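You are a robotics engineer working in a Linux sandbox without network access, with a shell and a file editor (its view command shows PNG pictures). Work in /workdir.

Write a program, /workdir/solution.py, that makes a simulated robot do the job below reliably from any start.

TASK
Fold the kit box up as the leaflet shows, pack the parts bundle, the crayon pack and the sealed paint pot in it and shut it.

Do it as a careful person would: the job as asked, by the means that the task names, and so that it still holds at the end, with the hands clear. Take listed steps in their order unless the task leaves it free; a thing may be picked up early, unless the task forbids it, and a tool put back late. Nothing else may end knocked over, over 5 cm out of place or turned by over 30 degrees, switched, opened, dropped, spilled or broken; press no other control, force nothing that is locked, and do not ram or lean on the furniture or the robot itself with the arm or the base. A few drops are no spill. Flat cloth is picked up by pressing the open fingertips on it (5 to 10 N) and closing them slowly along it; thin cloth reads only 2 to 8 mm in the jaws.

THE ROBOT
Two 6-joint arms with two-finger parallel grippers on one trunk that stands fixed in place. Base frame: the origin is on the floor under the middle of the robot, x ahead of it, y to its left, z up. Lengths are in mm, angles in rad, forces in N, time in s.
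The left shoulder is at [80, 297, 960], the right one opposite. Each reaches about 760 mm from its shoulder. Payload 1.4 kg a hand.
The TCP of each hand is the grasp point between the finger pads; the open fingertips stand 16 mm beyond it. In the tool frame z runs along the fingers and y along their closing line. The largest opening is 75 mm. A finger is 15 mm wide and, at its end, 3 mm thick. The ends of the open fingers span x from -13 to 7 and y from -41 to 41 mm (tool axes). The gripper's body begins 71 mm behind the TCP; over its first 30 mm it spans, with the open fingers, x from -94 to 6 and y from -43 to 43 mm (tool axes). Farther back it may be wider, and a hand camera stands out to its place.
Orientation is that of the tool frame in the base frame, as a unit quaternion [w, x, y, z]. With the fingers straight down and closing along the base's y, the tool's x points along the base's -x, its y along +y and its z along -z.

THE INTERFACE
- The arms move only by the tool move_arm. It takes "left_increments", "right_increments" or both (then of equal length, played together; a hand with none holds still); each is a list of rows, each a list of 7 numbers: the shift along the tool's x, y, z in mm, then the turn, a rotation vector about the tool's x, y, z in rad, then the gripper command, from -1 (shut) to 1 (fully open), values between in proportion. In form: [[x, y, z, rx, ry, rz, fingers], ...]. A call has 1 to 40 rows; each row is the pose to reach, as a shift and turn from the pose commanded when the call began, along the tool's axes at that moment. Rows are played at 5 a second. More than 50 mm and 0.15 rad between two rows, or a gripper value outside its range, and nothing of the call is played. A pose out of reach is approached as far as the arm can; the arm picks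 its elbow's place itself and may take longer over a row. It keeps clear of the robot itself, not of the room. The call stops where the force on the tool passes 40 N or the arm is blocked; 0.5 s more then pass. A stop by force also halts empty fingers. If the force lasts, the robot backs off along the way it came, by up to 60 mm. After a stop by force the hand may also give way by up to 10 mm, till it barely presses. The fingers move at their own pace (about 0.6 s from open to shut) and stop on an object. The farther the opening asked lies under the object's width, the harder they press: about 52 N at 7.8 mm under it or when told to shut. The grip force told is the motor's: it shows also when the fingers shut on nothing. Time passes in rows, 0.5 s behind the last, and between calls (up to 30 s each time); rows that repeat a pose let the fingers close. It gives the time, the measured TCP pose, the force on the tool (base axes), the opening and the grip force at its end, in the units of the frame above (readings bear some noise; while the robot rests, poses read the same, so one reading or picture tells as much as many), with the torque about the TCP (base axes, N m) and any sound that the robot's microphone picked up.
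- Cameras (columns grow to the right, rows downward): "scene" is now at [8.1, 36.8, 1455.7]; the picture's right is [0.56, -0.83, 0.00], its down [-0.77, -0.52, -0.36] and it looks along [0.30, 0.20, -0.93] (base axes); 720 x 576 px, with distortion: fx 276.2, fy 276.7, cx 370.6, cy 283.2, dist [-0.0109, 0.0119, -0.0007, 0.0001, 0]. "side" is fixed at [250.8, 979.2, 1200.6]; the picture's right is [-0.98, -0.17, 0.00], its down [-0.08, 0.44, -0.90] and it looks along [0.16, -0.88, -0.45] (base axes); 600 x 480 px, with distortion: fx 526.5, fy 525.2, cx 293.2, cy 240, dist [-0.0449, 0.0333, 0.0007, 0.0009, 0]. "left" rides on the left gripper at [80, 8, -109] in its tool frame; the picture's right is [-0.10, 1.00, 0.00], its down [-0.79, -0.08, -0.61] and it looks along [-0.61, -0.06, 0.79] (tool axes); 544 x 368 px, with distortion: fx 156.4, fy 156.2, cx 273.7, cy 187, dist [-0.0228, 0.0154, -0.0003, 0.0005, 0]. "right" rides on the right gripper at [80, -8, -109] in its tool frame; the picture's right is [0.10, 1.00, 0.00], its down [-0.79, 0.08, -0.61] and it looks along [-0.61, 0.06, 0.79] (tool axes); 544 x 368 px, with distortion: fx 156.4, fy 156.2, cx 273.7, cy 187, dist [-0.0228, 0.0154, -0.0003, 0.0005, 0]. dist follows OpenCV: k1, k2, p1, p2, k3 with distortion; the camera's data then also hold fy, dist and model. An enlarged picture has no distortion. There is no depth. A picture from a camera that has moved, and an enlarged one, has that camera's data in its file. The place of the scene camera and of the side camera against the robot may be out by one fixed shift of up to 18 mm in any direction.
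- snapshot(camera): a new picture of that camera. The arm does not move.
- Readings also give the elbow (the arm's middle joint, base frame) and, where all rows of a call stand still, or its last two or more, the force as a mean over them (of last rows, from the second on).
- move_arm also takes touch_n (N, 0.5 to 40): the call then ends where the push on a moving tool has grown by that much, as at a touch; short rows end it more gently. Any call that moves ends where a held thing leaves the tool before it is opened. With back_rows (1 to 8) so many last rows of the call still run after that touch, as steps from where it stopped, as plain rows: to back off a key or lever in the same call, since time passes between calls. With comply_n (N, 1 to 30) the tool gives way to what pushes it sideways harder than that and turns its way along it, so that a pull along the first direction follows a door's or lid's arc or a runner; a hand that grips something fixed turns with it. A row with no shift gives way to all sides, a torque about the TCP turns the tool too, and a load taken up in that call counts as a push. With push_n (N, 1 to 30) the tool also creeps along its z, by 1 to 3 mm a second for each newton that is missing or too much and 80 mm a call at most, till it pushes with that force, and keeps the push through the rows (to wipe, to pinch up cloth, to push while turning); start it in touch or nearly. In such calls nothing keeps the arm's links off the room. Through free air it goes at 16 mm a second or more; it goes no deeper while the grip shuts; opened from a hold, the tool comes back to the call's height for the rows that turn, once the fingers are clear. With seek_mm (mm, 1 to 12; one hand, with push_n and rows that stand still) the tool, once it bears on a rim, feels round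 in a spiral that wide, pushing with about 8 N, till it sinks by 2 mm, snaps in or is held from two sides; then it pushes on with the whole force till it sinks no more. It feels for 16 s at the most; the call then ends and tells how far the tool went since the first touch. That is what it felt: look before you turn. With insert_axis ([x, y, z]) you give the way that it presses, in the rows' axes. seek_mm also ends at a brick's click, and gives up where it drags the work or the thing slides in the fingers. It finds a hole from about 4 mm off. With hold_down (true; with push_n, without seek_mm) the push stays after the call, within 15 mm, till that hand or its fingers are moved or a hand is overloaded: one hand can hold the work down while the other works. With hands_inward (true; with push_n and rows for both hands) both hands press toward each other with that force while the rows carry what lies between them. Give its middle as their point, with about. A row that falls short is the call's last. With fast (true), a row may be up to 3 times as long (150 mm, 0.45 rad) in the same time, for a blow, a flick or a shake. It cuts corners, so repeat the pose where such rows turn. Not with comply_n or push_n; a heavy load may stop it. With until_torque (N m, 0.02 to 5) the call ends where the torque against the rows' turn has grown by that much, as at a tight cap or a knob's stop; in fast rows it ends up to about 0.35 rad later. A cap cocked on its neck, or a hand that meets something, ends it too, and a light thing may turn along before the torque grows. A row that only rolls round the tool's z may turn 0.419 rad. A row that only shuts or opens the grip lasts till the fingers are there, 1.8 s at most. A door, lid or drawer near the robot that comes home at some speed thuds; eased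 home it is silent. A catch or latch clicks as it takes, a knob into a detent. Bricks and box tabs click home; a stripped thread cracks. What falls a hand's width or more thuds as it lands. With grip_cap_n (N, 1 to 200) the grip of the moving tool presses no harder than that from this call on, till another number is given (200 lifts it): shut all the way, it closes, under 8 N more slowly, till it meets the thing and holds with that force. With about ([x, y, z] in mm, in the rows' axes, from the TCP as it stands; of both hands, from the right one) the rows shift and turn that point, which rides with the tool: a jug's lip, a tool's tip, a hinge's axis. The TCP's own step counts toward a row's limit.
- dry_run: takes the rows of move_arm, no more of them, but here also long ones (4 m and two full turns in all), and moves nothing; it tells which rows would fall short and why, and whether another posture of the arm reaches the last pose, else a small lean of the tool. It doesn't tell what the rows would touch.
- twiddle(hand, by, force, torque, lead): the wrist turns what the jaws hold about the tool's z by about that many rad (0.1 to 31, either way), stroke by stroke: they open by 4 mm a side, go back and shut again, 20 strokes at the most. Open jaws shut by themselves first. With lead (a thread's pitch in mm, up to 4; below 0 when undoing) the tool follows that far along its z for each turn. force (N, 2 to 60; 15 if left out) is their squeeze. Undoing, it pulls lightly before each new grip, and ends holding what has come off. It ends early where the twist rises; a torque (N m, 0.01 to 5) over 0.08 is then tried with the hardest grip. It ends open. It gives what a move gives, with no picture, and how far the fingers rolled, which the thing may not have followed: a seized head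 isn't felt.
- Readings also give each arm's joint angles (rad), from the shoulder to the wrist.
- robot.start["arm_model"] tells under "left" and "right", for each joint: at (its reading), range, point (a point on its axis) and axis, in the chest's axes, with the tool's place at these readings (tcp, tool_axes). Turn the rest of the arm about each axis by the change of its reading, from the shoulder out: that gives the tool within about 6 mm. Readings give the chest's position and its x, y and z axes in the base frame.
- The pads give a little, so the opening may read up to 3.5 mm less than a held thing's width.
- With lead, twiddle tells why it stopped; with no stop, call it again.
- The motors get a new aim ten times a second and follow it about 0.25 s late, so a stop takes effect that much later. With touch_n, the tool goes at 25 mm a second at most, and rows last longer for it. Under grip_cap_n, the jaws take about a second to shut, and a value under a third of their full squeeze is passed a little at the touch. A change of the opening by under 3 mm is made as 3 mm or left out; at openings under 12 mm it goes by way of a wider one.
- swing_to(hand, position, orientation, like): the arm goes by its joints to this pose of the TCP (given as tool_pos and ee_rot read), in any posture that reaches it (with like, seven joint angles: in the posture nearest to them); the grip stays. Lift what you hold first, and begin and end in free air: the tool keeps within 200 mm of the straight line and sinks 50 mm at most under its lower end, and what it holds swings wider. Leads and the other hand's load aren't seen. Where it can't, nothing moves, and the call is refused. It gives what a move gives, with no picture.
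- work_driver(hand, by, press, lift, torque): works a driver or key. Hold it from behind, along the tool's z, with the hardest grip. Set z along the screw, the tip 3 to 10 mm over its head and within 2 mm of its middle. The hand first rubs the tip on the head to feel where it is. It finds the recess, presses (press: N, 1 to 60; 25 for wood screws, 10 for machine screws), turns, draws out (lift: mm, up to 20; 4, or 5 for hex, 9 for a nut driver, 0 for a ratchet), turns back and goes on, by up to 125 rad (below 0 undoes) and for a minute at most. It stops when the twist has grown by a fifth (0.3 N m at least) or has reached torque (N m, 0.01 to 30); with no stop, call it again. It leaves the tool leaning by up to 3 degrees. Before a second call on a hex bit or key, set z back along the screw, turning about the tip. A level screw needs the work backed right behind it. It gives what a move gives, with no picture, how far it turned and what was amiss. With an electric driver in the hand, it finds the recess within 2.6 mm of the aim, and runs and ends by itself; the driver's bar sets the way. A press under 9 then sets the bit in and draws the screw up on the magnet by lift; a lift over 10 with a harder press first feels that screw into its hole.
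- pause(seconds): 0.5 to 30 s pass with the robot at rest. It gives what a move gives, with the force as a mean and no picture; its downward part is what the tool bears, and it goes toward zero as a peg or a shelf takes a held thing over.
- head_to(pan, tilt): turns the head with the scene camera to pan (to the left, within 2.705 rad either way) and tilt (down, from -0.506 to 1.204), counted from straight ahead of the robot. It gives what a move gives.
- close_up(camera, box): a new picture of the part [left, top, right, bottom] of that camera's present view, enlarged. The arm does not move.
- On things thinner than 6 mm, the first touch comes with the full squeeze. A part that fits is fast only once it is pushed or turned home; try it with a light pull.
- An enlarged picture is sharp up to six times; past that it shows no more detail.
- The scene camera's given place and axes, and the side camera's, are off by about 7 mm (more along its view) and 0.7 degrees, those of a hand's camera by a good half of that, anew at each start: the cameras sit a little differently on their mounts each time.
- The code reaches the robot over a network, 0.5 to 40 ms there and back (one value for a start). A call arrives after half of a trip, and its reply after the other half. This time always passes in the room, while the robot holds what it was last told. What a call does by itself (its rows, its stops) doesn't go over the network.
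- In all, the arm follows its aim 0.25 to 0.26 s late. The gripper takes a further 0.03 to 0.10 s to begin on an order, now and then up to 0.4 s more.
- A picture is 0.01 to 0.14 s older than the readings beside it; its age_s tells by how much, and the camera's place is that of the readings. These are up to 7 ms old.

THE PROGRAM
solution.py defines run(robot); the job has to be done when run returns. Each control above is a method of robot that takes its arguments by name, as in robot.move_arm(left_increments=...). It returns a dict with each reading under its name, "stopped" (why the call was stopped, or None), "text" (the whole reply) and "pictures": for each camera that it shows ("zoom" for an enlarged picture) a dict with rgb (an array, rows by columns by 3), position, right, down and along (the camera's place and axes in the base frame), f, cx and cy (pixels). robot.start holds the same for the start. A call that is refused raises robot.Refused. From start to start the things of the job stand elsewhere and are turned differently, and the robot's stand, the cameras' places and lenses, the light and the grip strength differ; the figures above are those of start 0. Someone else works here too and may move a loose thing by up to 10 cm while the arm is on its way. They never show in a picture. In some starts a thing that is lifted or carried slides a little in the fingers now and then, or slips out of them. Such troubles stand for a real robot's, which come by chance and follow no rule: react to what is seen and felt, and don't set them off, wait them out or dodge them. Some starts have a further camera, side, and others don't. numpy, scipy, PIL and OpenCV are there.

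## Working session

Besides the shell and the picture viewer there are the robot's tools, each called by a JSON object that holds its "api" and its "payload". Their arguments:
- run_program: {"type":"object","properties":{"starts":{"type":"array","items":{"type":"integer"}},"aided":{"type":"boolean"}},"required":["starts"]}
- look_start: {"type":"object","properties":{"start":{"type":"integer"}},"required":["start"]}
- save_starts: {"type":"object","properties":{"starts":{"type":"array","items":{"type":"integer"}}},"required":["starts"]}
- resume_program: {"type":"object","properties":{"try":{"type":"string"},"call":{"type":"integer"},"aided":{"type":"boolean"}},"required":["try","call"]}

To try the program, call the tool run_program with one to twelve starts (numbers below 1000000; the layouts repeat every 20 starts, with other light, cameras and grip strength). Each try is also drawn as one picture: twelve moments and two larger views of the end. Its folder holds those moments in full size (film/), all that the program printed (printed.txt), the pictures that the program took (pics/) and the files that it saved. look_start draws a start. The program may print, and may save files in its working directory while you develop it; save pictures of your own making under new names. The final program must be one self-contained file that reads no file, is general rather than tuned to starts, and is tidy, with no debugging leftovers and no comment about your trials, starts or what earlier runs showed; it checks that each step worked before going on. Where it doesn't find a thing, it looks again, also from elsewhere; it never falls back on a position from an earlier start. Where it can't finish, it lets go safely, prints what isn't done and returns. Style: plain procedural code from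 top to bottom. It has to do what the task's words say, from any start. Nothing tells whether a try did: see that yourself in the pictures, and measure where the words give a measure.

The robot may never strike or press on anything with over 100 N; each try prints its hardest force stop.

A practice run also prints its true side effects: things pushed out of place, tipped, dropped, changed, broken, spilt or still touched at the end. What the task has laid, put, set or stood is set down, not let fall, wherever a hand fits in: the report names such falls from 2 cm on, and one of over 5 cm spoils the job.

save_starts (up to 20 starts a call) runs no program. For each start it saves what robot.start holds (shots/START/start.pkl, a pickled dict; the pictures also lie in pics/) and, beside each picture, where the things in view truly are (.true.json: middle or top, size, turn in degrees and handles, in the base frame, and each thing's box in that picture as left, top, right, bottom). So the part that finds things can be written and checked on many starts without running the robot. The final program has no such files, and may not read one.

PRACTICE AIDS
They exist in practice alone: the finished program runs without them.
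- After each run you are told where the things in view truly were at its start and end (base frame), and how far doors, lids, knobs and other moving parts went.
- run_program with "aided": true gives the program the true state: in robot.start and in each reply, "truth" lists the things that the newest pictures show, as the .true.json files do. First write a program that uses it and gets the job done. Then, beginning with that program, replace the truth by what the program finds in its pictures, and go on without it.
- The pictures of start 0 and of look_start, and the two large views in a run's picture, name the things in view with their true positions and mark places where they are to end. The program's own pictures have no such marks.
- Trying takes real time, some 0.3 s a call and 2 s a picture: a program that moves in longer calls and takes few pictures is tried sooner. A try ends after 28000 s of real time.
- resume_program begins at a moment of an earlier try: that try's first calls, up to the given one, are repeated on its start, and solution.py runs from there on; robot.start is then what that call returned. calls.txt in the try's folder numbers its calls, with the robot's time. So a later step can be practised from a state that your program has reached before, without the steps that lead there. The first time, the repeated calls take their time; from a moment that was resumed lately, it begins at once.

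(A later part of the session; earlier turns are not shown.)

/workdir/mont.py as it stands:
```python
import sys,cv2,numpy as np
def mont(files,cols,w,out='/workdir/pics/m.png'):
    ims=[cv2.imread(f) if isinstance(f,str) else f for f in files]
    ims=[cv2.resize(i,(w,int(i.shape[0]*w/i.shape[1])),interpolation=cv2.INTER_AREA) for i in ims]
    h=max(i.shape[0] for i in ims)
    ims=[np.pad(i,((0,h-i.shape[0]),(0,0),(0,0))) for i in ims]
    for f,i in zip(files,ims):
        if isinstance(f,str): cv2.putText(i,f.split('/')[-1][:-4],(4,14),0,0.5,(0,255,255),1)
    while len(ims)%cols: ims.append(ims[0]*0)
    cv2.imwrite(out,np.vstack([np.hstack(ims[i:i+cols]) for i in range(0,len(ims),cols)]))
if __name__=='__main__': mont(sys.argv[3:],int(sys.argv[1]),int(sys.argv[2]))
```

```bash
cd /workdir; sed -n 215,456p see.py
```

```text
    lit = whole[whole[:, 2] >= np.percentile(whole[:, 2], 70) - 1]
    warmth = lit[:, 0] + lit[:, 1]
    tint = tints(top_view(cam, centre, half, height, cell)) - np.median(lit[warmth < np.percentile(warmth, 3) + 0.13], axis=0)
    nearest = np.linalg.norm(tint[..., None, :2] - list(TINTS.values()), axis=-1).argmin(axis=-1)
    return {name: (nearest == k) & (tint[..., 2] > (dimmest if name == "white" else -1.0)) for k, name in enumerate(TINTS)}


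def corners(angles):
    """Each panel's corners, with the box folded to these angles."""
    return [np.pad(outline, ((0, 0), (0, 1))) @ R.T + t for name, (_, _, _, outline) in PANELS.items()
            for R, t in [panel_pose(name, angles)]]


def search_box(cam, angles, within, turns):
    """The turn and shift with which the box's outline best parts card from table, and how well it does."""
    half = 360
    seen = colours(cam, np.zeros(3), half + within, cell=CELL)
    image = np.float32(seen["card"]) - (seen["table"] | seen["board"])
    eye, band, found = cam["position"], np.ones((7, 7)), []
    for turn in np.radians(turns):
        mask = np.zeros((2 * half // CELL,) * 2, np.float32)
        for points in corners(angles):
            points = points @ rot(turn * Z).T
            flat = eye[:2] + (points - eye)[:, :2] * eye[2] / np.maximum(eye[2] - points[:, 2:], 0.3 * eye[2])
            cv2.fillPoly(mask, [((flat[:, ::-1] + half) / CELL).round().astype(np.int32)], 1)
        match = cv2.matchTemplate(image, 2 * mask - cv2.erode(mask, band) - cv2.dilate(mask, band), cv2.TM_CCORR)
        found.append((match.max(), turn, *(np.array(np.unravel_index(match.argmax(), match.shape)) * CELL - within)))
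    score, turn, u, v = max(found)
    return rot(turn * Z), np.array([u, v, 0.0]), score


def fit_from(R0, t0, cam, *details, **more):
    """That fit, begun with the box turned and shifted so."""
    R, t, angles, count = fit_box(carried(cam, R0.T, -R0.T @ t0), *details, **more)
    return R0 @ R, t0 + R0 @ t, angles, count


def find_box(cam, angles, free=(), **more):
    """Fit the box where it is believed to be, and also where its colour is, in case it has been moved."""
    fit = fit_box(cam, angles, free, **more)
    R0, t0, _ = search_box(cam, angles, 120, range(-36, 37, 6))
    if np.linalg.norm(t0 - fit[1]) + 150 * np.linalg.norm(rotvec(R0.T @ fit[0])) > 18:
        other = fit_from(R0, t0, cam, angles, free, **more)
        if other[3] > 1.15 * fit[3] + 5:
            return other
    return fit


def find_blank(cam):
    """Fit the flat blank for a camera whose height and tilt are in doubt."""
    again = lambda R, t, *_: fit_from(R, t, cam, {}, doubt=HAND_DOUBT)
    starts = [find_box(cam, {}, doubt=HAND_DOUBT), again(np.eye(3), -14 * Z), again(np.eye(3), 14 * Z)]
    return again(*max([again(*start) for start in starts], key=lambda fit: fit[3]))


def shift_box(R, t):
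    RB, tB = S["box"]
    S["box"] = (RB @ rot(Z * rotvec(R)[2]), tB + RB @ (t * [1, 1, 0]))


def look(hand, *free, guesses=()):
    """Bring the box's place and these hinges' angles up to date from the hand's camera. Gives the first one's angle.
    The fit also starts from each guess at the first angle or angles."""
    picture = hand_picture(hand)
    R, t, angles, count = find_box(in_box_frame(hand, picture), S["angle"], free)
    fits = [(R, t, angles, count)]
    for guess in guesses:
        guess = {**S["angle"], **dict(zip(free, np.atleast_1d(guess)))}
        *fit, count = fit_from(R, t, in_box_frame(hand, picture), guess, free)
        fits.append((*fit, count - 3))
    R, t, angles, count = max(fits, key=lambda fit: fit[3])
    told(hand, picture, free, guesses, fits)  #dev
    if count >= (5 if free and np.linalg.norm(t[:2]) < 12 else 15):
        shift_box(R, t)
        S["angle"] = angles
    elif free or np.linalg.norm(t[:2]) > 25 and not S["failures"]:
        raise Stuck("the box is not to be seen")
    return angles[free[0]] if free else None


def approach(hand, leg, height, *free, guesses=()):
    """Travel to that leg and look at the box, which may have been moved meanwhile."""
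    travel(hand, leg, height)
    before = place()
    angle = look(hand, *free, guesses=guesses)
    if np.linalg.norm((place() - before) * [1, 1, 2]) > 30:
        raise Stuck("the box has moved")
    return angle


def scene_picture(box=None):
    """A picture of the head's camera, with the camera's data in the box's frame."""
    robot = S["robot"]
    cam = robot.close_up(camera="scene", box=box)["pictures"]["zoom"] if box else robot.snapshot(camera="scene")["pictures"]["scene"]
    return in_scene_frame(cam)


def in_scene_frame(cam):
    RB, tB = S["box"]
    return carried(carried(cam, *S["head error"]), RB.T, -RB.T @ tB)


def spot_box():
    """With both arms parked, the head's camera finds the box anywhere before the robot. Gives the picture, and the
    box's pose as seen in it."""
    for hand in HANDS:
        park(hand)
    for pan in (0.15, 0.7, -0.4):
        S["reply"] = S["robot"].head_to(pan=pan, tilt=1.05)
        raw = S["robot"].snapshot(camera="scene")["pictures"]["scene"]
        S["box"] = (np.eye(3), np.array([400, 120, TABLE]))
        shift_box(*search_box(in_scene_frame(raw), S["angle"], 320, range(0, 360, 5))[:2])
        R, t, _, count = fit_box(in_scene_frame(raw), S["angle"], doubt=HEAD_DOUBT)
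        pose = to_base(t, R)
        shift_box(R, t)
        if count >= 40:
            return raw, pose
    raise Stuck("the box is not to be seen")


def find_again():
    """With both arms parked, the head's camera finds the box near its last place."""
    for hand in HANDS:
        park(hand)
    S["reply"] = S["robot"].head_to(pan=0.15, tilt=1.05)
    cam = scene_picture()
    R, t, _, count = fit_from(*search_box(cam, S["angle"], 200, range(-60, 61, 4))[:2], cam, S["angle"], doubt=(4, 0.008))
    print("  again", t, count, np.degrees(rotvec(R)[2]))  #dev
    if count >= 20:
        shift_box(R, t)


def map_table(raw):
    """Maps of the table: the distance to the leaflet and the board of goods, and the distance inside its edge."""
    seen = colours(carried(carried(raw, *S["head error"]), np.eye(3), -TABLE * Z), np.array([500, 0]), 700, cell=CELL)
    blank = np.zeros(seen["table"].shape, np.uint8)
    for points in corners({}):
        cv2.fillPoly(blank, [cells(S["box"][1] + points @ S["box"][0].T)[:, ::-1].round().astype(np.int32)], 1)
    blank[:int(cells(np.array([215, 0]))[0])] = 1
    blank = cv2.dilate(blank, np.ones((3, 3))) > 0
    things = np.uint8((seen["white"] | seen["board"] | seen["yellow"]) & ~blank)
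    things = cv2.morphologyEx(cv2.morphologyEx(things, cv2.MORPH_OPEN, np.ones((3, 3))), cv2.MORPH_CLOSE, np.ones((9, 9)))
    table = cv2.morphologyEx(things | seen["table"] | blank, cv2.MORPH_CLOSE, np.ones((5, 5)))
    depth = lambda mask: CELL * (cv2.distanceTransform(mask, cv2.DIST_L2, 5) - cv2.distanceTransform(1 - mask, cv2.DIST_L2, 5))
    S.update(clear=-depth(things), table=depth(table))


def cells(points):
    return (points[..., :2] - [-200, -700]) / CELL


def lookup(name, points):
    """A map's values at these points of the base frame."""
    return map_coordinates(S[name], np.moveaxis(cells(points), -1, 0), order=1, mode="nearest")


def weights(p):
    """How much the last fit counts in each direction, for the place and turn of a tool at p."""
    lever = np.block([[np.eye(3), np.cross(np.eye(3), p).T], [np.zeros((3, 3)), 150 * np.eye(3)]])
    return np.linalg.inv(np.linalg.cholesky(np.eye(6) + 10 * lever @ np.linalg.inv(S["sureness"]) @ lever.T))


def fit_arms(looks, box):
    """The joints' offsets and the box's place that explain where the cameras saw the tools. Gives each look's miss."""
    def misses(x):
        RB, rows = rot(Z * x[3]) @ box[0], []
        for hand, q, p, R, weight in looks:
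            p1, R1 = chain(hand, q + x[4:].reshape(2, 6)[HANDS.index(hand)])[:2]
            rows.append(weight @ [*(RB.T @ (p1 - box[1] - x[:3]) - p), *(150 * rotvec(RB.T @ R1 @ R.T))])
        return np.concatenate(rows + [x[:4] / [12, 12, 3, 0.03], x[4:] / np.tile([0.025, 0.03, 0.03, 0.04, 0.04, 0.06], 2)])

    fit = least_squares(misses, np.zeros(16), loss="soft_l1", f_scale=2.0)
    S["box"] = (rot(Z * fit.x[3]) @ box[0], box[1] + fit.x[:3])
    for hand, offset in zip(HANDS, fit.x[4:].reshape(2, 6)):
        S["goal"][hand] = S["goal"][hand] + offset - S["offset"][hand]
        S["offset"][hand] = offset
    return np.abs(fit.fun[:-16]).reshape(-1, 6).max(axis=1)


def calibrate():
    """Both hands look at the flat blank from several postures, which tells how arms and cameras differ from their readings."""
    S["head error"] = (np.eye(3), np.zeros(3))
    spot_box()
    box, looks, misses = S["box"], [], [0]
    views = {"right": (((0, 0, 45), 0, 0, 0), ((-40, 40, 50), -50, 10, 60), ((0, -40, 45), 50, 10, -60)),
             "left": (((0, 0, 45), 0, 0, 0), ((-30, -30, 45), 60, 22, 150), ((40, -30, 45), -60, 22, -90),
                      ((10, 20, 50), -10, 25, 0))}
    for hand in ("right", "left"):
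        for p, turn, lean, way in views[hand]:
            back, far = toward_shoulder(hand, p)
            R = rot(np.radians(lean) * heading(back + way + 90)) @ axes(back + turn, np.clip((far - 420) / 4, 0, 35), back)
            leg = step(p + max(0, far - 565) * heading(back), R, 75)
            if hand not in S["eye"] or not any(seen[0] == hand for seen in looks):
                travel(hand, leg)
            elif margins(hand, {0: [leg]}, place()[None]).min() > 0:
                follow(hand, dict(leg, wait=1))
            if hand not in S["eye"]:
                find_eye(hand)
            R, t, _, count = find_blank(in_box_frame(hand, hand_picture(hand)))
            if count >= 50 and hand in S["eye"]:
                tcp, tool = to_box(*chain(hand, true_joints(hand))[:2])
                looks.append((hand, read_joints(hand), R.T @ (tcp - t), R.T @ tool, weights(R.T @ (tcp - t))))
                misses = fit_arms(looks, box)
            elif count >= 25:
                shift_box(R, t)
            print("  cal", hand[0], count, t, np.array(misses), S["eye"].get(hand))  #dev
        park(hand)
    while len(looks) > 5 and max(misses) > 3:
        del looks[np.argmax(misses)]
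        misses = fit_arms(looks, box)
    true = S["box"]
    raw, (t, R) = spot_box()
    if len(looks) < 5 or max(misses) > 5 or np.linalg.norm(S["box"][1] - box[1]) + 150 * np.linalg.norm(rotvec(box[0].T @ S["box"][0])) > 10:
        raise Stuck("the looks at the blank don't agree")
    S["head error"], S["box"] = (true[0] @ R.T, true[1] - true[0] @ R.T @ t), true
    map_table(raw)


def place():
    """The box's x, y and heading (degrees)."""
    return np.array([*S["box"][1][:2], np.degrees(rotvec(S["box"][0])[2])])


def frames(places):
    return rot(np.radians(places[:, 2:]) * Z), np.column_stack([places[:, :2], np.full(len(places), S["box"][1][2])])


def margins(hand, options, places):
    """For each option's legs and each place of the box: the least room to the joints' limits, the robot's shelf and the
    things on the table (rad, or 100 mm)."""
    (RB, tB), rooms = frames(places), []
    for legs in options.values():
        R = RB[:, None] @ [leg["R"] for leg in legs]
        tips = tB[:, None] + [leg["p"] for leg in legs] @ RB.swapaxes(1, 2)
        p = tips - np.einsum("nmij,mj->nmi", R, [leg["point"] for leg in legs])
        balls = p[:, :, None] + HAND_BALLS[:, :3] @ R.swapaxes(2, 3)
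        gap = (np.hypot(*np.maximum(balls[..., ::2] - SHELF, 0).T).T - HAND_BALLS[:, 3]).min(axis=2)
        gap += [2 * leg["push"][2] for leg in legs]
        if "clear" in S:
            gap = np.minimum(gap, lookup("clear", tips) + 0.6 * (tips[..., 2] - TABLE) - 8)
        rooms.append(np.minimum(solve(hand, p, R)[1], gap / 100).min(axis=1))
    return np.array(rooms)
```

View /workdir/runs/179_start205/film.png

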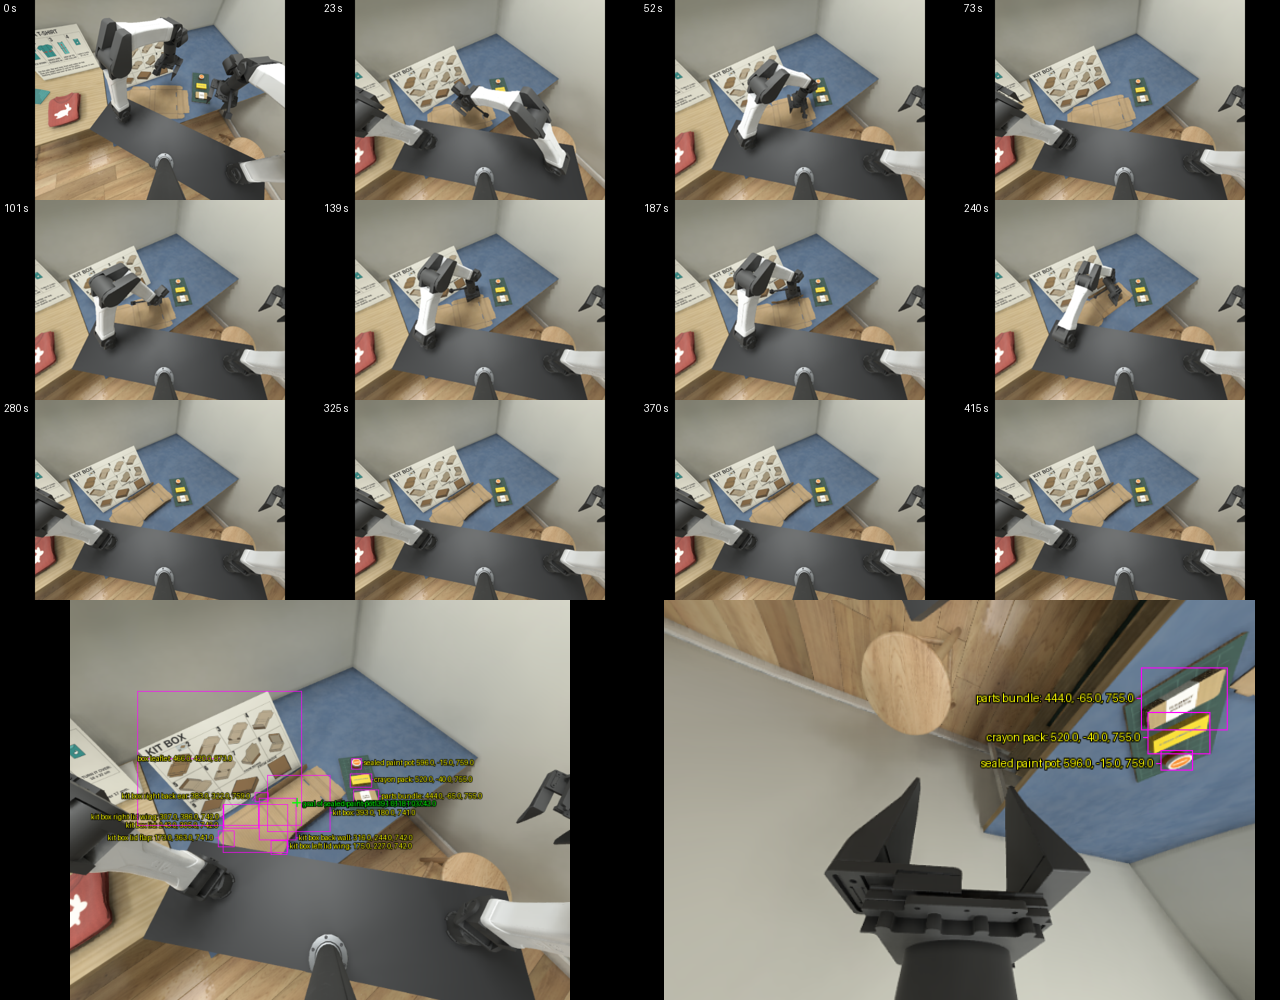

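View /workdir/runs/179_start200/film.png

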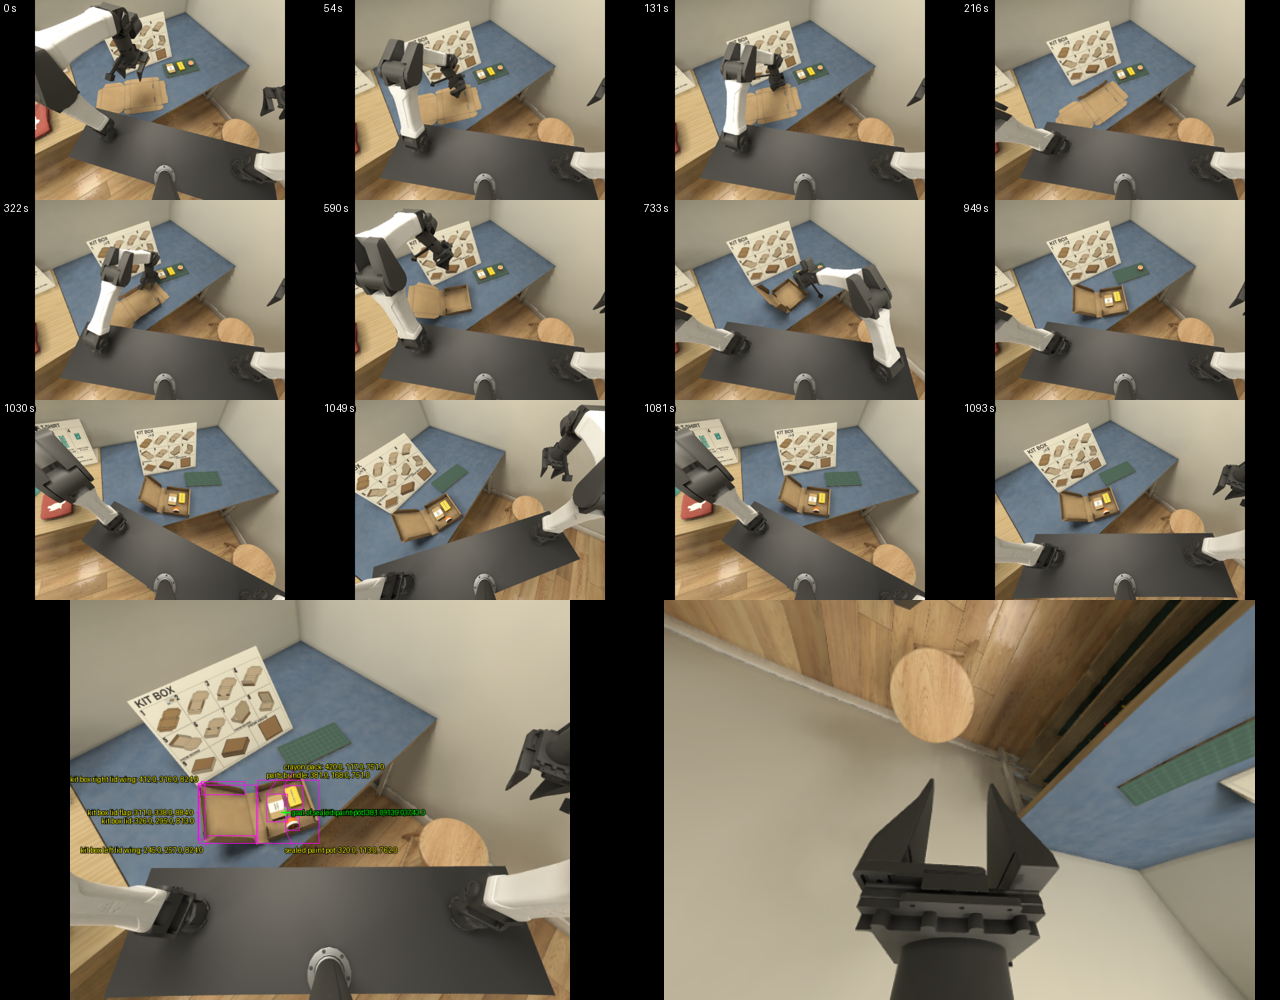

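```bash
cd /workdir; ls runs/179_start205/pics | grep -v json | tr '\n' ' '; echo; sed -n 1,400p runs/179_start205/calls.txt | grep -n -E "snapshot|close_up" | cut -c1-100 | tail -32 | head -18; ls runs/179_start200/pics | grep -v json | tail -24| tr '\n' ' '; cat t36.py | head -40
```

```text
000_left.png 000_right.png 000_scene.png 000_side.png 010_scene.png 015_zoom.png 016_right.png 017_right.png 020_right.png 029_zoom.png 030_left.png 033_left.png 036_left.png 038_left.png 045_scene.png 050_left.png 071_scene.png 076_left.png 097_left.png 104_left.png 108_left.png 116_left.png 136_left.png 142_left.png 151_scene.png 155_left.png 164_scene.png 168_left.png 177_scene.png 181_left.png 190_scene.png 194_left.png 203_scene.png 207_left.png 216_scene.png 220_left.png 229_scene.png 233_left.png 
13:13 23.8 s snapshot
14:14 25.6 s snapshot
16:16 29.3 s snapshot
23:23 47.7 s close_up
24:24 47.8 s snapshot
26:26 51.6 s snapshot
28:28 57.6 s snapshot
30:30 61.7 s snapshot
35:35 73.3 s snapshot
39:39 82.0 s snapshot
56:56 113.8 s snapshot
60:60 122.3 s snapshot
78:78 161.8 s snapshot
83:83 179.4 s snapshot
87:87 183.4 s snapshot
94:94 194.7 s snapshot
111:111 227.9 s snapshot
116:116 244.1 s snapshot
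555_scene.png 556_zoom.png 558_scene.png 559_zoom.png 561_scene.png 562_zoom.png 566_scene.png 568_scene.png 569_zoom.png 571_scene.png 572_zoom.png 574_scene.png 575_zoom.png 577_scene.png 578_zoom.png 582_scene.png 584_scene.png 585_zoom.png 587_scene.png 588_zoom.png 590_scene.png 591_zoom.png 593_scene.png 594_zoom.png import json,sys,glob,time,re as _re,os
from dev import *
import see
from PIL import Image
from multiprocessing import Pool
def load(f):
    j=json.load(open(f[:-3]+'json')); c={k:np.array(v) if isinstance(v,list) else v for k,v in j.items()}
    c['rgb']=np.array(Image.open(f).convert('RGB')); return c
def one(run):
    k=run+'/cal.pkl' if glob.glob(run+'/cal.pkl') else sorted(glob.glob(run+'/k[0-9]*.pkl'),key=lambda f:int(_re.findall(r'k(\d+)',f.split('/')[-1])[0]))[0]
    st=pickle.load(open(k,'rb')); eye=st['eye']; box=st['box']
    fs=[f for f in sorted(glob.glob(run+'/pics/*.png')) if ('left' in f or 'right' in f) and '000_' not in f][:8]
    S.update(offset=st['offset'],box=box); looks=[]
    for f in fs:
        h='left' if 'left' in f else 'right'; c=load(f)
        M=MOUNT[h]; R=np.column_stack([c['right'],c['down'],c['along']])@M[1].T; p=c['position']-R@M[0]
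        off=S['offset'][h]; S['offset'][h]=np.zeros(6); q=solve(h,p,R)[0]; S['offset'][h]=off
        ct=dict(carried(c,R.T,-R.T@p),position=eye[h])
        tcp,tool=to_box(*chain(h,q+off)[:2]); cam=carried(ct,tool,tcp)
        Rr,t,_,count=find_blank(cam); Rr,t,_,count=fit_from(Rr,t,cam,{},doubt=HAND_DOUBT)
        looks.append((h,q,Rr.T@(tcp-t),Rr.T@tool,S['sureness'],count))
    pickle.dump((looks,box,st['offset']),open('/tmp/looks_'+run.split('/')[-1]+'.pkl','wb'))
st=pickle.load(open('shots/0/start.pkl','rb')); MOUNT={}
S['offset']={h:np.zeros(6) for h in HANDS}
for h in HANDS:
    p,R=chain(h,np.delete(st[h+'_joint angles'],2))[:2]; c=st['pictures'][h]
    MOUNT[h]=(R.T@(c['position']-p),R.T@np.column_stack([c['right'],c['down'],c['along']]))
Pool(2).map(one,['runs/'+r for r in '175_start124 178_start124 150_start104 178_start104 178_start24 175_start123 178_start123 178_start127 178_start116 178_start135'.split()])
```

```bash
cd /workdir; sed -n 1,215p see.py
```

```text
from core import *
told = lambda *a: S.get('told', lambda *a: None)(*a)  #dev

# The kit box in its own frame (u across, v toward the lid), measured flat: each panel's parent, a point
# of its hinge, the heading in which it lies from that hinge, and its outline.
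CARD, SIDE = 2.7, 37.2


def mirrored(outline):
    return [(-u, v) for u, v in outline[::-1]]


def both(outline):
    return outline + mirrored(outline)


PANELS = {
    "base": (None, (0, 0), 0, both([(94.3, -81.5), (94.3, 81.5)])),
    "front wall": ("base", (0, -81.5), -90, both([(95.4, -118.7), (95.4, -87), (94.3, -81.5)])),
    "wall top": ("front wall", (0, -118.7), -90, both([(91, -125.4), (91.4, -118.7)])),
    "inner wall": ("wall top", (0, -125.4), -90,
                   both([(34.3, -160), (36, -162.8), (67.9, -162.8), (69.3, -160), (88.5, -160), (91, -125.4)])),
    "back wall": ("base", (0, 81.5), 90, both([(94.3, 81.5), (94.3, 118.5)])),
    "lid": ("back wall", (0, 118.5), 90, both([(90.3, 118.5), (90.3, 271.8)])),
    "flap": ("lid", (0, 271.8), 90, both([(84.8, 271.8), (73.4, 301.4)])),
}
for name, parent, (u, v), lies, outline in (
        ("side", "base", (94, 0), 0, [(94, -79), (131.2, -79), (131.2, 79), (94, 79)]),
        ("front ear", "side", (113, -78.1), -90, [(97.4, -78.1), (97.4, -125.2), (119, -125.2), (129.4, -105.4), (129.4, -78.1)]),
        ("back ear", "side", (113, 78.1), 90, [(129.4, 78.1), (129.4, 103.1), (119, 123), (97.7, 123), (97.7, 78.1)]),
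        ("wing", "lid", (89.4, 195), 0,
         [(89.4, 125.3), (99, 128.9), (109.5, 140.3), (118.9, 157.5), (118.9, 254.5), (89.4, 266.1)])):
    PANELS["right " + name] = (parent.replace("side", "right side"), (u, v), lies, outline)
    PANELS["left " + name] = (parent.replace("side", "left side"), (-u, v), 180 - lies, mirrored(outline))

CELL = 4
HEAD_DOUBT, HAND_DOUBT = (18, 0.012), (7.5, 0.05)

# The tints of all that lies on the table, against the table's blue.
TINTS = {"table": (0, 0), "board": (-0.03, 0.26), "white": (0.165, 0.2), "card": (0.315, 0.44),
         "yellow": (0.22, 0.9), "orange": (0.75, 0.65)}


def tray_pose(tilt, rise=0):
    """Rotation and shift of the tray, tipped back by `tilt`, with the back wall rising by `rise` from the lid (degrees)."""
    R, wall = rot(-np.radians(tilt) * X), rot(-np.radians(rise) * X)
    return R, [0, 118.5, CARD / 2] - 37 * wall @ Y - R @ [0, 81.5, CARD / 2]


def panel_pose(name, angles):
    """Rotation and shift that take a panel from the flat blank to where these hinge angles (degrees) put it."""
    parent, (u, v), lies, _ = PANELS[name]
    if parent is None:
        return tray_pose(angles.get("tilt", 0), max(0, angles.get("tilt", 0) - max(0, angles.get("back wall", 0))))
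    R0, t0 = panel_pose(parent, angles)
    R, hinge = rot(np.radians(angles.get(name, 0)) * heading(lies - 90)), np.array([u, v, CARD / 2])
    return R0 @ R, t0 + R0 @ (hinge - R @ hinge)


def project(cam, points):
    d = np.asarray(points, float) - cam["position"]
    depth = np.maximum(d @ cam["along"], 1.0)
    x, y = d @ cam["right"] / depth, d @ cam["down"] / depth
    k1, k2, p1, p2, k3 = cam.get("dist", np.zeros(5))
    r2 = np.minimum(x * x + y * y, 6.0)
    k = 1 + r2 * (k1 + r2 * (k2 + r2 * k3))
    x, y = x * k + 2 * p1 * x * y + p2 * (r2 + 2 * x * x), y * k + 2 * p2 * x * y + p1 * (r2 + 2 * y * y)
    return np.stack([cam["cx"] + cam["f"] * x, cam["cy"] + cam.get("fy", cam["f"]) * y], axis=-1)


def carried(cam, R, t):
    """The camera's data after the rigid motion x -> R x + t."""
    return dict(cam, position=R @ cam["position"] + t, **{k: R @ cam[k] for k in ("right", "down", "along")})


def hand_picture(hand, box=None):
    """A picture of the hand's camera, with the camera's data in the tool's frame."""
    robot = S["robot"]
    cam = robot.close_up(camera=hand, box=box)["pictures"]["zoom"] if box else robot.snapshot(camera=hand)["pictures"][hand]
    p, R = chain(hand, read_joints(hand))[:2]
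    cam = carried(cam, R.T, -R.T @ p)
    return dict(cam, position=S["eye"].get(hand, cam["position"]))


def in_box_frame(hand, cam):
    p, R = to_box(*chain(hand, true_joints(hand))[:2])
    return carried(cam, R, p)


def find_eye(hand):
    """Place the hand's camera against the fingers, from the open fingertips seen over the card."""
    cam = hand_picture(hand, [194, 122, 354, 230])
    half = S["reply"][hand + "_width"] / 2 + 0.85
    tips, seen = np.array([[5, -half, 16], [5, half, 16]]), []
    along, across = np.meshgrid(np.arange(-18, 16, 0.125), np.arange(-16, 16, 0.125), indexing="ij")
    for tip in tips:
        at = project(cam, tip)
        up = unit(at - project(cam, tip + [0, np.sign(tip[1]) * 1.5, -15])) * cam["f"] / 145
        side = np.array([-up[1], up[0]])
        grid = at + along[..., None] * up + across[..., None] * side
        patch = map_coordinates(cam["rgb"][..., 0].astype(np.float32), [grid[..., 1], grid[..., 0]], order=1)
        patch = cv2.GaussianBlur(patch, (0, 0), 1.5)
        dark = (patch < np.percentile(patch, [3, 70]).mean()).astype(np.uint8)
        count, labels = cv2.connectedComponents(cv2.morphologyEx(dark, cv2.MORPH_OPEN, np.ones((9, 9))))
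        finger = labels == 1 + np.argmax(np.bincount(labels[:16].ravel(), minlength=count + 1)[1:])
        top = np.nonzero(finger.any(axis=1))[0].max(initial=12)
        middle = np.nonzero(finger[top - 10:top - 4])[1].mean()
        seen.append(at + along[top, 0] * up + (middle * 0.125 - 16) * side)
    fit = least_squares(lambda d: (project(cam, tips - d) - seen).ravel(), np.zeros(3))
    if np.abs(fit.fun).max() * 145 / cam["f"] < 1.2 and np.abs(fit.x).max() < 16:
        S["eye"][hand] = cam["position"] + fit.x


def silhouette(cam, angles):
    """Points on the box's outline as this camera sees it: their panels, flat places and edge directions."""
    mask = np.zeros(cam["rgb"].shape[:2], np.uint8)
    names, places, ways = [], [], []
    for name, (_, _, _, outline) in PANELS.items():
        R, t = panel_pose(name, angles)
        eye, flat, ring = R.T @ (cam["position"] - t), np.pad(outline, ((0, 0), (0, 1))), []
        for a, b in zip(flat, np.roll(flat, -1, axis=0)):
            length, across = np.linalg.norm(b - a), np.cross(b - a, Z)
            rim_shows = across @ (eye - a) * (across @ (a - flat.mean(axis=0))) > 0
            a, b = np.array([a, b]) + CARD * Z * ((eye[2] > 0) != rim_shows)
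            ring += list(np.linspace(a, b, int(length / 20) + 2))
            for s in np.linspace(3, length - 3, int(length / 6)) if length > 12 else []:
                names.append(name), places.append(a + (b - a) * s / length), ways.append((b - a) / length)
        cv2.fillPoly(mask, [np.clip(project(cam, np.array(ring) @ R.T + t), -4000, 4000).round().astype(np.int32)], 1)
    names, places, ways = np.array(names), np.array(places), np.array(ways)
    points = folded(names, places, angles)
    at = project(cam, points)
    way = project(cam, folded(names, places + ways, angles)) - at
    normal = way[:, ::-1] * [1, -1] / np.maximum(np.linalg.norm(way, axis=1, keepdims=True), 1e-6)
    reach = 2 + 3 * cam["f"] / np.linalg.norm(points - cam["position"], axis=1, keepdims=True)
    ahead, behind = (map_coordinates(mask, (at + s * reach * normal).T[::-1], order=0, cval=1) for s in (1, -1))
    keep = (ahead != behind) & ((points - cam["position"]) @ cam["along"] > 30)
    return names[keep], places[keep], (ways * np.where(ahead, -1, 1)[:, None])[keep]


def folded(names, places, angles):
    points = np.empty_like(places)
    for name in set(names):
        R, t = panel_pose(name, angles)
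        points[names == name] = places[names == name] @ R.T + t
    return points


def fit_box(cam, angles, unknown=(), doubt=(1.2, 0.008)):
    """Fit the box's outline to the edges of the card in a picture; folded hinges may be a little off, unknown ones far,
    and the camera's height and tilt by `doubt`.

    Gives the box's turn and shift, its hinge angles, and a count of the outline's points that lie on an edge, and notes how
    sure it is of each."""
    picture = cv2.GaussianBlur(cam["rgb"].astype(np.float32), (0, 0), 0.7)
    brown = cv2.morphologyEx(picture[..., 0] - picture[..., 2], cv2.MORPH_CLOSE, np.ones((5, 5)))
    free = [name for name in PANELS if name in unknown or angles.get(name, 0)]
    x = np.zeros(6 + len(free))
    spread = np.array([40, 40, *doubt, doubt[1], 0.2] + [0.3 if name in unknown else 0.04 for name in free])

    def state(x):
        R = rot(x[3:6])
        return carried(cam, R.T, -R.T @ x[:3]), {**angles, **{n: angles.get(n, 0) + np.degrees(a) for n, a in zip(free, x[6:])}}

    def pixels(x, places):
        view, now = state(x)
        return project(view, folded(names, places, now))

    for reach in (24, 12, 6, 3, 2):
        view, now = state(x)
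        names, places, ways = silhouette(view, now)
        if len(names) < 8:
            return rot(x[3:6]), x[:3], now, 0
        at = pixels(x, places)
        way = pixels(x, places + ways) - at
        normal = way[:, ::-1] * [1, -1] / np.linalg.norm(way, axis=1, keepdims=True)
        scale = cam["f"] / ((folded(names, places, now) - view["position"]) @ view["along"])
        half = max(3, int(reach * np.median(scale)))
        steps = np.arange(-half - 2, half + 2.1, 0.5)
        profile = map_coordinates(brown, (at[:, None] + normal[:, None] * steps[:, None]).T[::-1], order=1, cval=np.nan).T
        drop, steps = np.nan_to_num(profile[:, :-4] - profile[:, 4:]), steps[2:-2]
        best = np.clip(np.argmax(drop * (1 - 0.3 * np.abs(steps) / half), axis=1), 1, len(steps) - 2)
        before, peak, after = (drop[np.arange(len(best)), best + k] for k in (-1, 0, 1))
        fine = np.clip(0.25 * (before - after) / np.minimum(before - 2 * peak + after, -1e-6), -0.5, 0.5)
        edge = at + normal * (steps[best] + fine)[:, None]
        for _ in range(4):
            at = pixels(x, places)
            miss = ((edge - at) * normal).sum(axis=1)
            slope = np.array([((pixels(x + d, places) - at) * normal).sum(axis=1) * 1e4 for d in np.eye(len(x)) * 1e-4]).T
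            weight = (peak > 22) / (1 + (miss / (scale * max(0.6, reach / 3))) ** 2) ** 2 / max(1.0, reach / 3) ** 2
            stiff = np.diag(spread ** -2.0)
            x = x + np.linalg.solve(slope.T @ (slope * weight[:, None]) + stiff, slope.T @ (weight * miss) - stiff @ x)
    S["sureness"] = slope.T @ (slope * weight[:, None]) + stiff
    good = (peak > 22) & (np.abs(miss) < np.maximum(scale, 0.8))
    crowd = (np.linalg.norm(at[:, None] - at, axis=2) < 7 * scale[:, None]).sum(axis=1)
    share = np.minimum(1, 3 / crowd) * np.isfinite(profile).all(axis=1)
    return rot(x[3:6]), x[:3], state(x)[1], int(share @ np.where(good, 1, -0.25))


def top_view(cam, centre, half, height, cell):
    """The picture as seen from straight above on the plane at that height: rows along u, columns along v."""
    u, v = np.meshgrid(*[c + np.arange(-half, half, cell) for c in centre[:2]], indexing="ij")
    at = project(cam, np.stack([u, v, np.full(u.shape, height)], axis=-1)).astype(np.float32)
    return cv2.remap(cam["rgb"], at[..., 0], at[..., 1], cv2.INTER_LINEAR)


def tints(rgb):
    """Red over green, green over blue, and brightness, as logarithms."""
    r, g, b = np.log(cv2.GaussianBlur(rgb.astype(np.float32), (0, 0), 0.8) + 8).transpose(2, 0, 1)
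    return np.stack([r - g, g - b, g], axis=-1)


def colours(cam, centre, half, height=0.0, cell=1, dimmest=0.1):
    """Which cells of the top view have each of the colours, judged against the table's blue, as is the dimmest white."""
    whole = tints(cam["rgb"]).reshape(-1, 3)
    lit = whole[whole[:, 2] >= np.percentile(whole[:, 2], 70) - 1]
```

```bash
cd /workdir; d=runs/179_start205/pics; python3 mont.py 3 544 $d/116_left.png $d/136_left.png $d/142_left.png $d/155_left.png $d/168_left.png $d/151_scene.png; cp pics/m.png pics/a.png; d=runs/179_start200/pics; ls $d | grep -v json | tail -40 | head -16 | tr '\n' ' '; ls runs/179_start211/pics | grep -v json | tr '\n' ' '
```

```text
481_scene.png 482_zoom.png 486_left.png 497_scene.png 498_zoom.png 502_left.png 508_left.png 517_scene.png 518_zoom.png 522_right.png 531_scene.png 532_zoom.png 536_right.png 543_right.png 552_scene.png 553_zoom.png 000_left.png 000_right.png 000_scene.png 000_side.png 009_scene.png 014_zoom.png 015_right.png 016_right.png 019_right.png 028_zoom.png 029_left.png 032_left.png 035_left.png 037_left.png 044_scene.png 049_left.png 071_left.png 078_left.png 083_left.png 092_left.png 111_left.png 118_left.png 122_left.png 133_left.png 142_scene.png 146_left.png 154_left.png 163_scene.png 167_left.png 178_left.png 186_scene.png 190_left.png 200_left.png 205_left.png 212_left.png 217_left.png 236_left.png 290_scene.png 294_left.png 302_left.png 312_left.png 317_left.png 326_left.png 330_left.png 342_left.png 357_left.png 364_right.png 374_left.png 378_left.png 389_left.png 394_left.png 405_left.png 418_left.png 426_scene.png 427_zoom.png 431_right.png 439_right.png 450_right.png 462_scene.png 463_zoom.png 467_right.png 479_scene.png 480_zoom.png 484_right.png 492_right.png 504_scene.png 505_zoom.png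 509_right.png 518_scene.png 519_zoom.png 523_left.png 531_left.png 543_scene.png 544_zoom.png 546_scene.png 547_zoom.png 549_scene.png 550_zoom.png 552_scene.png 553_zoom.png 557_scene.png 559_scene.png 560_zoom.png 562_scene.png 563_zoom.png 565_scene.png 566_zoom.png 568_scene.png 569_zoom.png 573_scene.png 575_scene.png 576_zoom.png 578_scene.png 579_zoom.png 581_scene.png 582_zoom.png 584_scene.png 585_zoom.png 
```

View /workdir/pics/a.png

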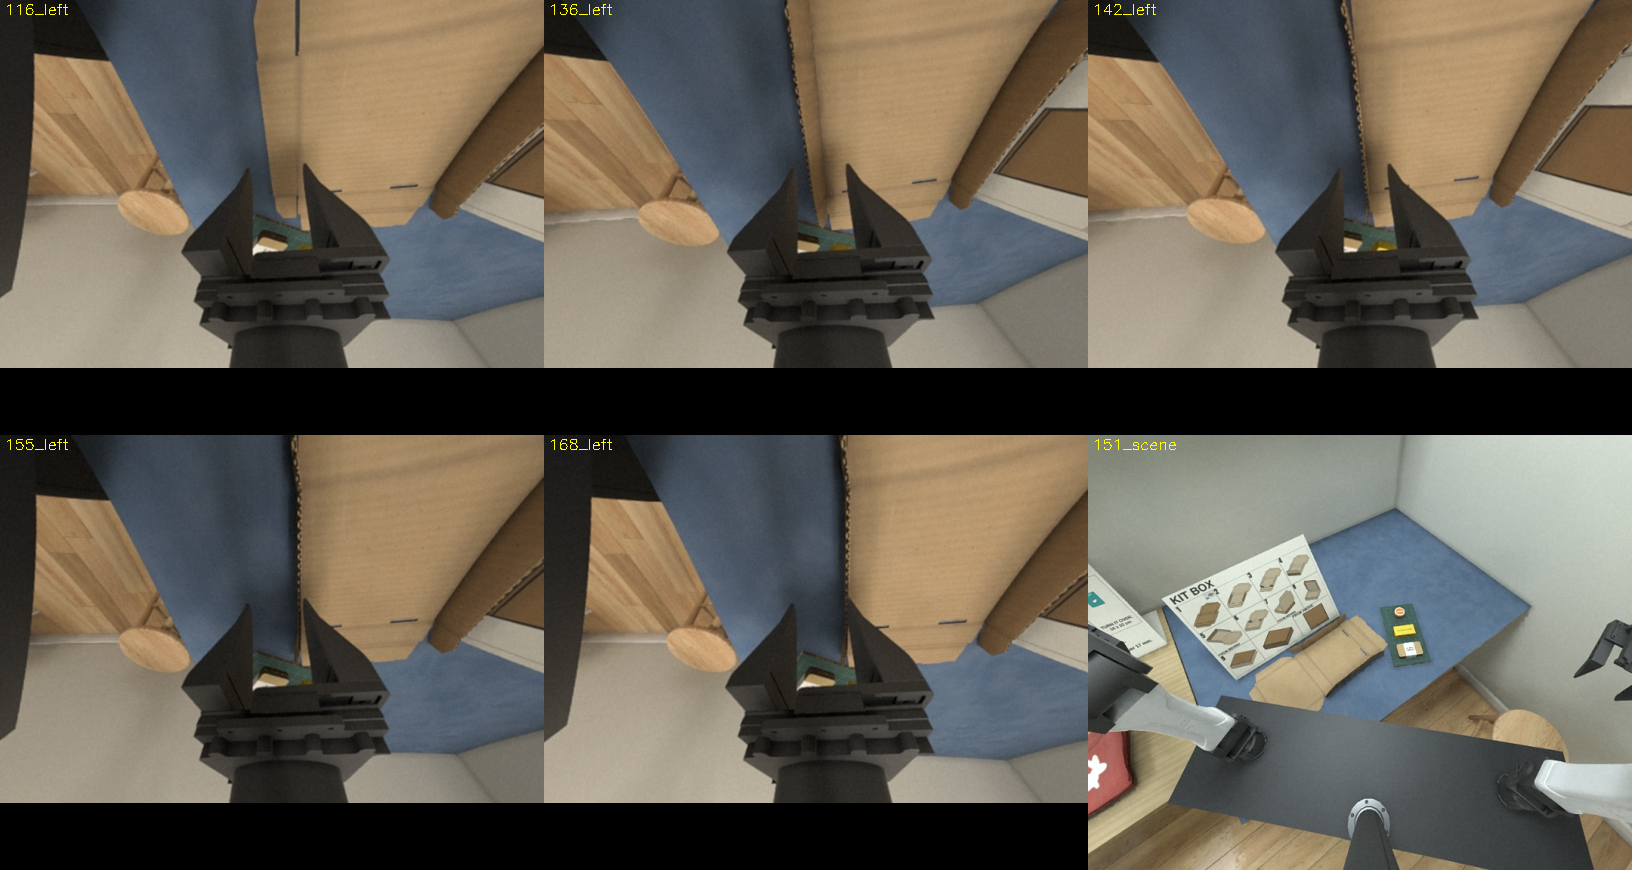

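```bash
cd /workdir; head -c 600 runs/179_start205/calls.txt; cat runs/179_start205/pics/155_left.json | head -c 700; echo; d=runs/179_start200/pics; e=runs/179_start211/pics; python3 mont.py 4 400 $d/532_zoom.png $d/536_right.png $d/543_right.png $d/553_zoom.png $e/519_zoom.png $e/523_left.png $e/531_left.png $e/544_zoom.png $e/122_left.png $e/133_left.png $e/154_left.png $e/200_left.png; cp pics/m.png pics/a.png; ls runs/179_start213/pics | grep -v json | tail -44 | head -20| tr '\n' ' '; echo;  ls runs/179_start201/pics | grep -v json | tail -20| tr '\n' ' '; echo; ls runs/179_start209/pics | grep -v json | tail -24| tr '\n' ' '
```

```text
1 0.8 s swing_to
2 1.6 s swing_to
3 2.3 s swing_to
4 8.0 s move_arm
5 8.8 s swing_to
6 13.1 s move_arm
7 14.4 s head_to
8 14.4 s snapshot
9 15.8 s swing_to
10 22.6 s move_arm
11 23.7 s move_arm
12 23.8 s close_up
13 23.8 s snapshot
14 25.6 s snapshot
15 29.3 s move_arm
16 29.3 s snapshot
17 31.7 s move_arm
18 32.5 s swing_to
19 39.2 s move_arm
20 40.0 s swing_to
21 46.5 s move_arm
22 47.7 s move_arm
23 47.7 s close_up
24 47.8 s snapshot
25 51.6 s move_arm
26 51.6 s snapshot
27 57.6 s move_arm
28 57.6 s snapshot
29 61.6 s move_arm
30 61.7 s snapshot
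31 64.1 s move_arm
32 64.8 s swing_to
33 72.2{"position": [258.0, 141.8, 919.0], "right": [0.7292, 0.6843, -0.0031], "down": [0.5288, -0.5606, 0.6372], "along": [0.4343, -0.4663, -0.7707], "f": 156.4, "cx": 273.7, "cy": 187.0, "fy": 156.2, "dist": [-0.0228, 0.0154, -0.0003, 0.0005, 0], "model": "radial", "age_s": 0.023}
366_left.png 381_left.png 388_right.png 395_left.png 400_left.png 411_left.png 415_left.png 427_left.png 440_left.png 447_right.png 458_scene.png 459_zoom.png 463_right.png 471_right.png 481_scene.png 482_zoom.png 486_right.png 494_right.png 504_scene.png 505_zoom.png 
452_scene.png 453_zoom.png 457_right.png 465_right.png 474_scene.png 475_zoom.png 479_right.png 487_right.png 496_scene.png 497_zoom.png 501_right.png 509_right.png 521_scene.png 522_zoom.png 526_left.png 556_left.png 564_scene.png 568_left.png 574_right.png 583_left.png 
047_scene.png 052_left.png 076_left.png 086_scene.png 091_left.png 117_left.png 123_left.png 127_left.png 140_left.png 160_left.png 166_left.png 171_left.png 181_left.png 185_left.png 194_left.png 204_left.png 208_left.png 228_left.png 246_scene.png 253_left.png 272_scene.png 279_left.png 297_scene.png 304_left.png 
```

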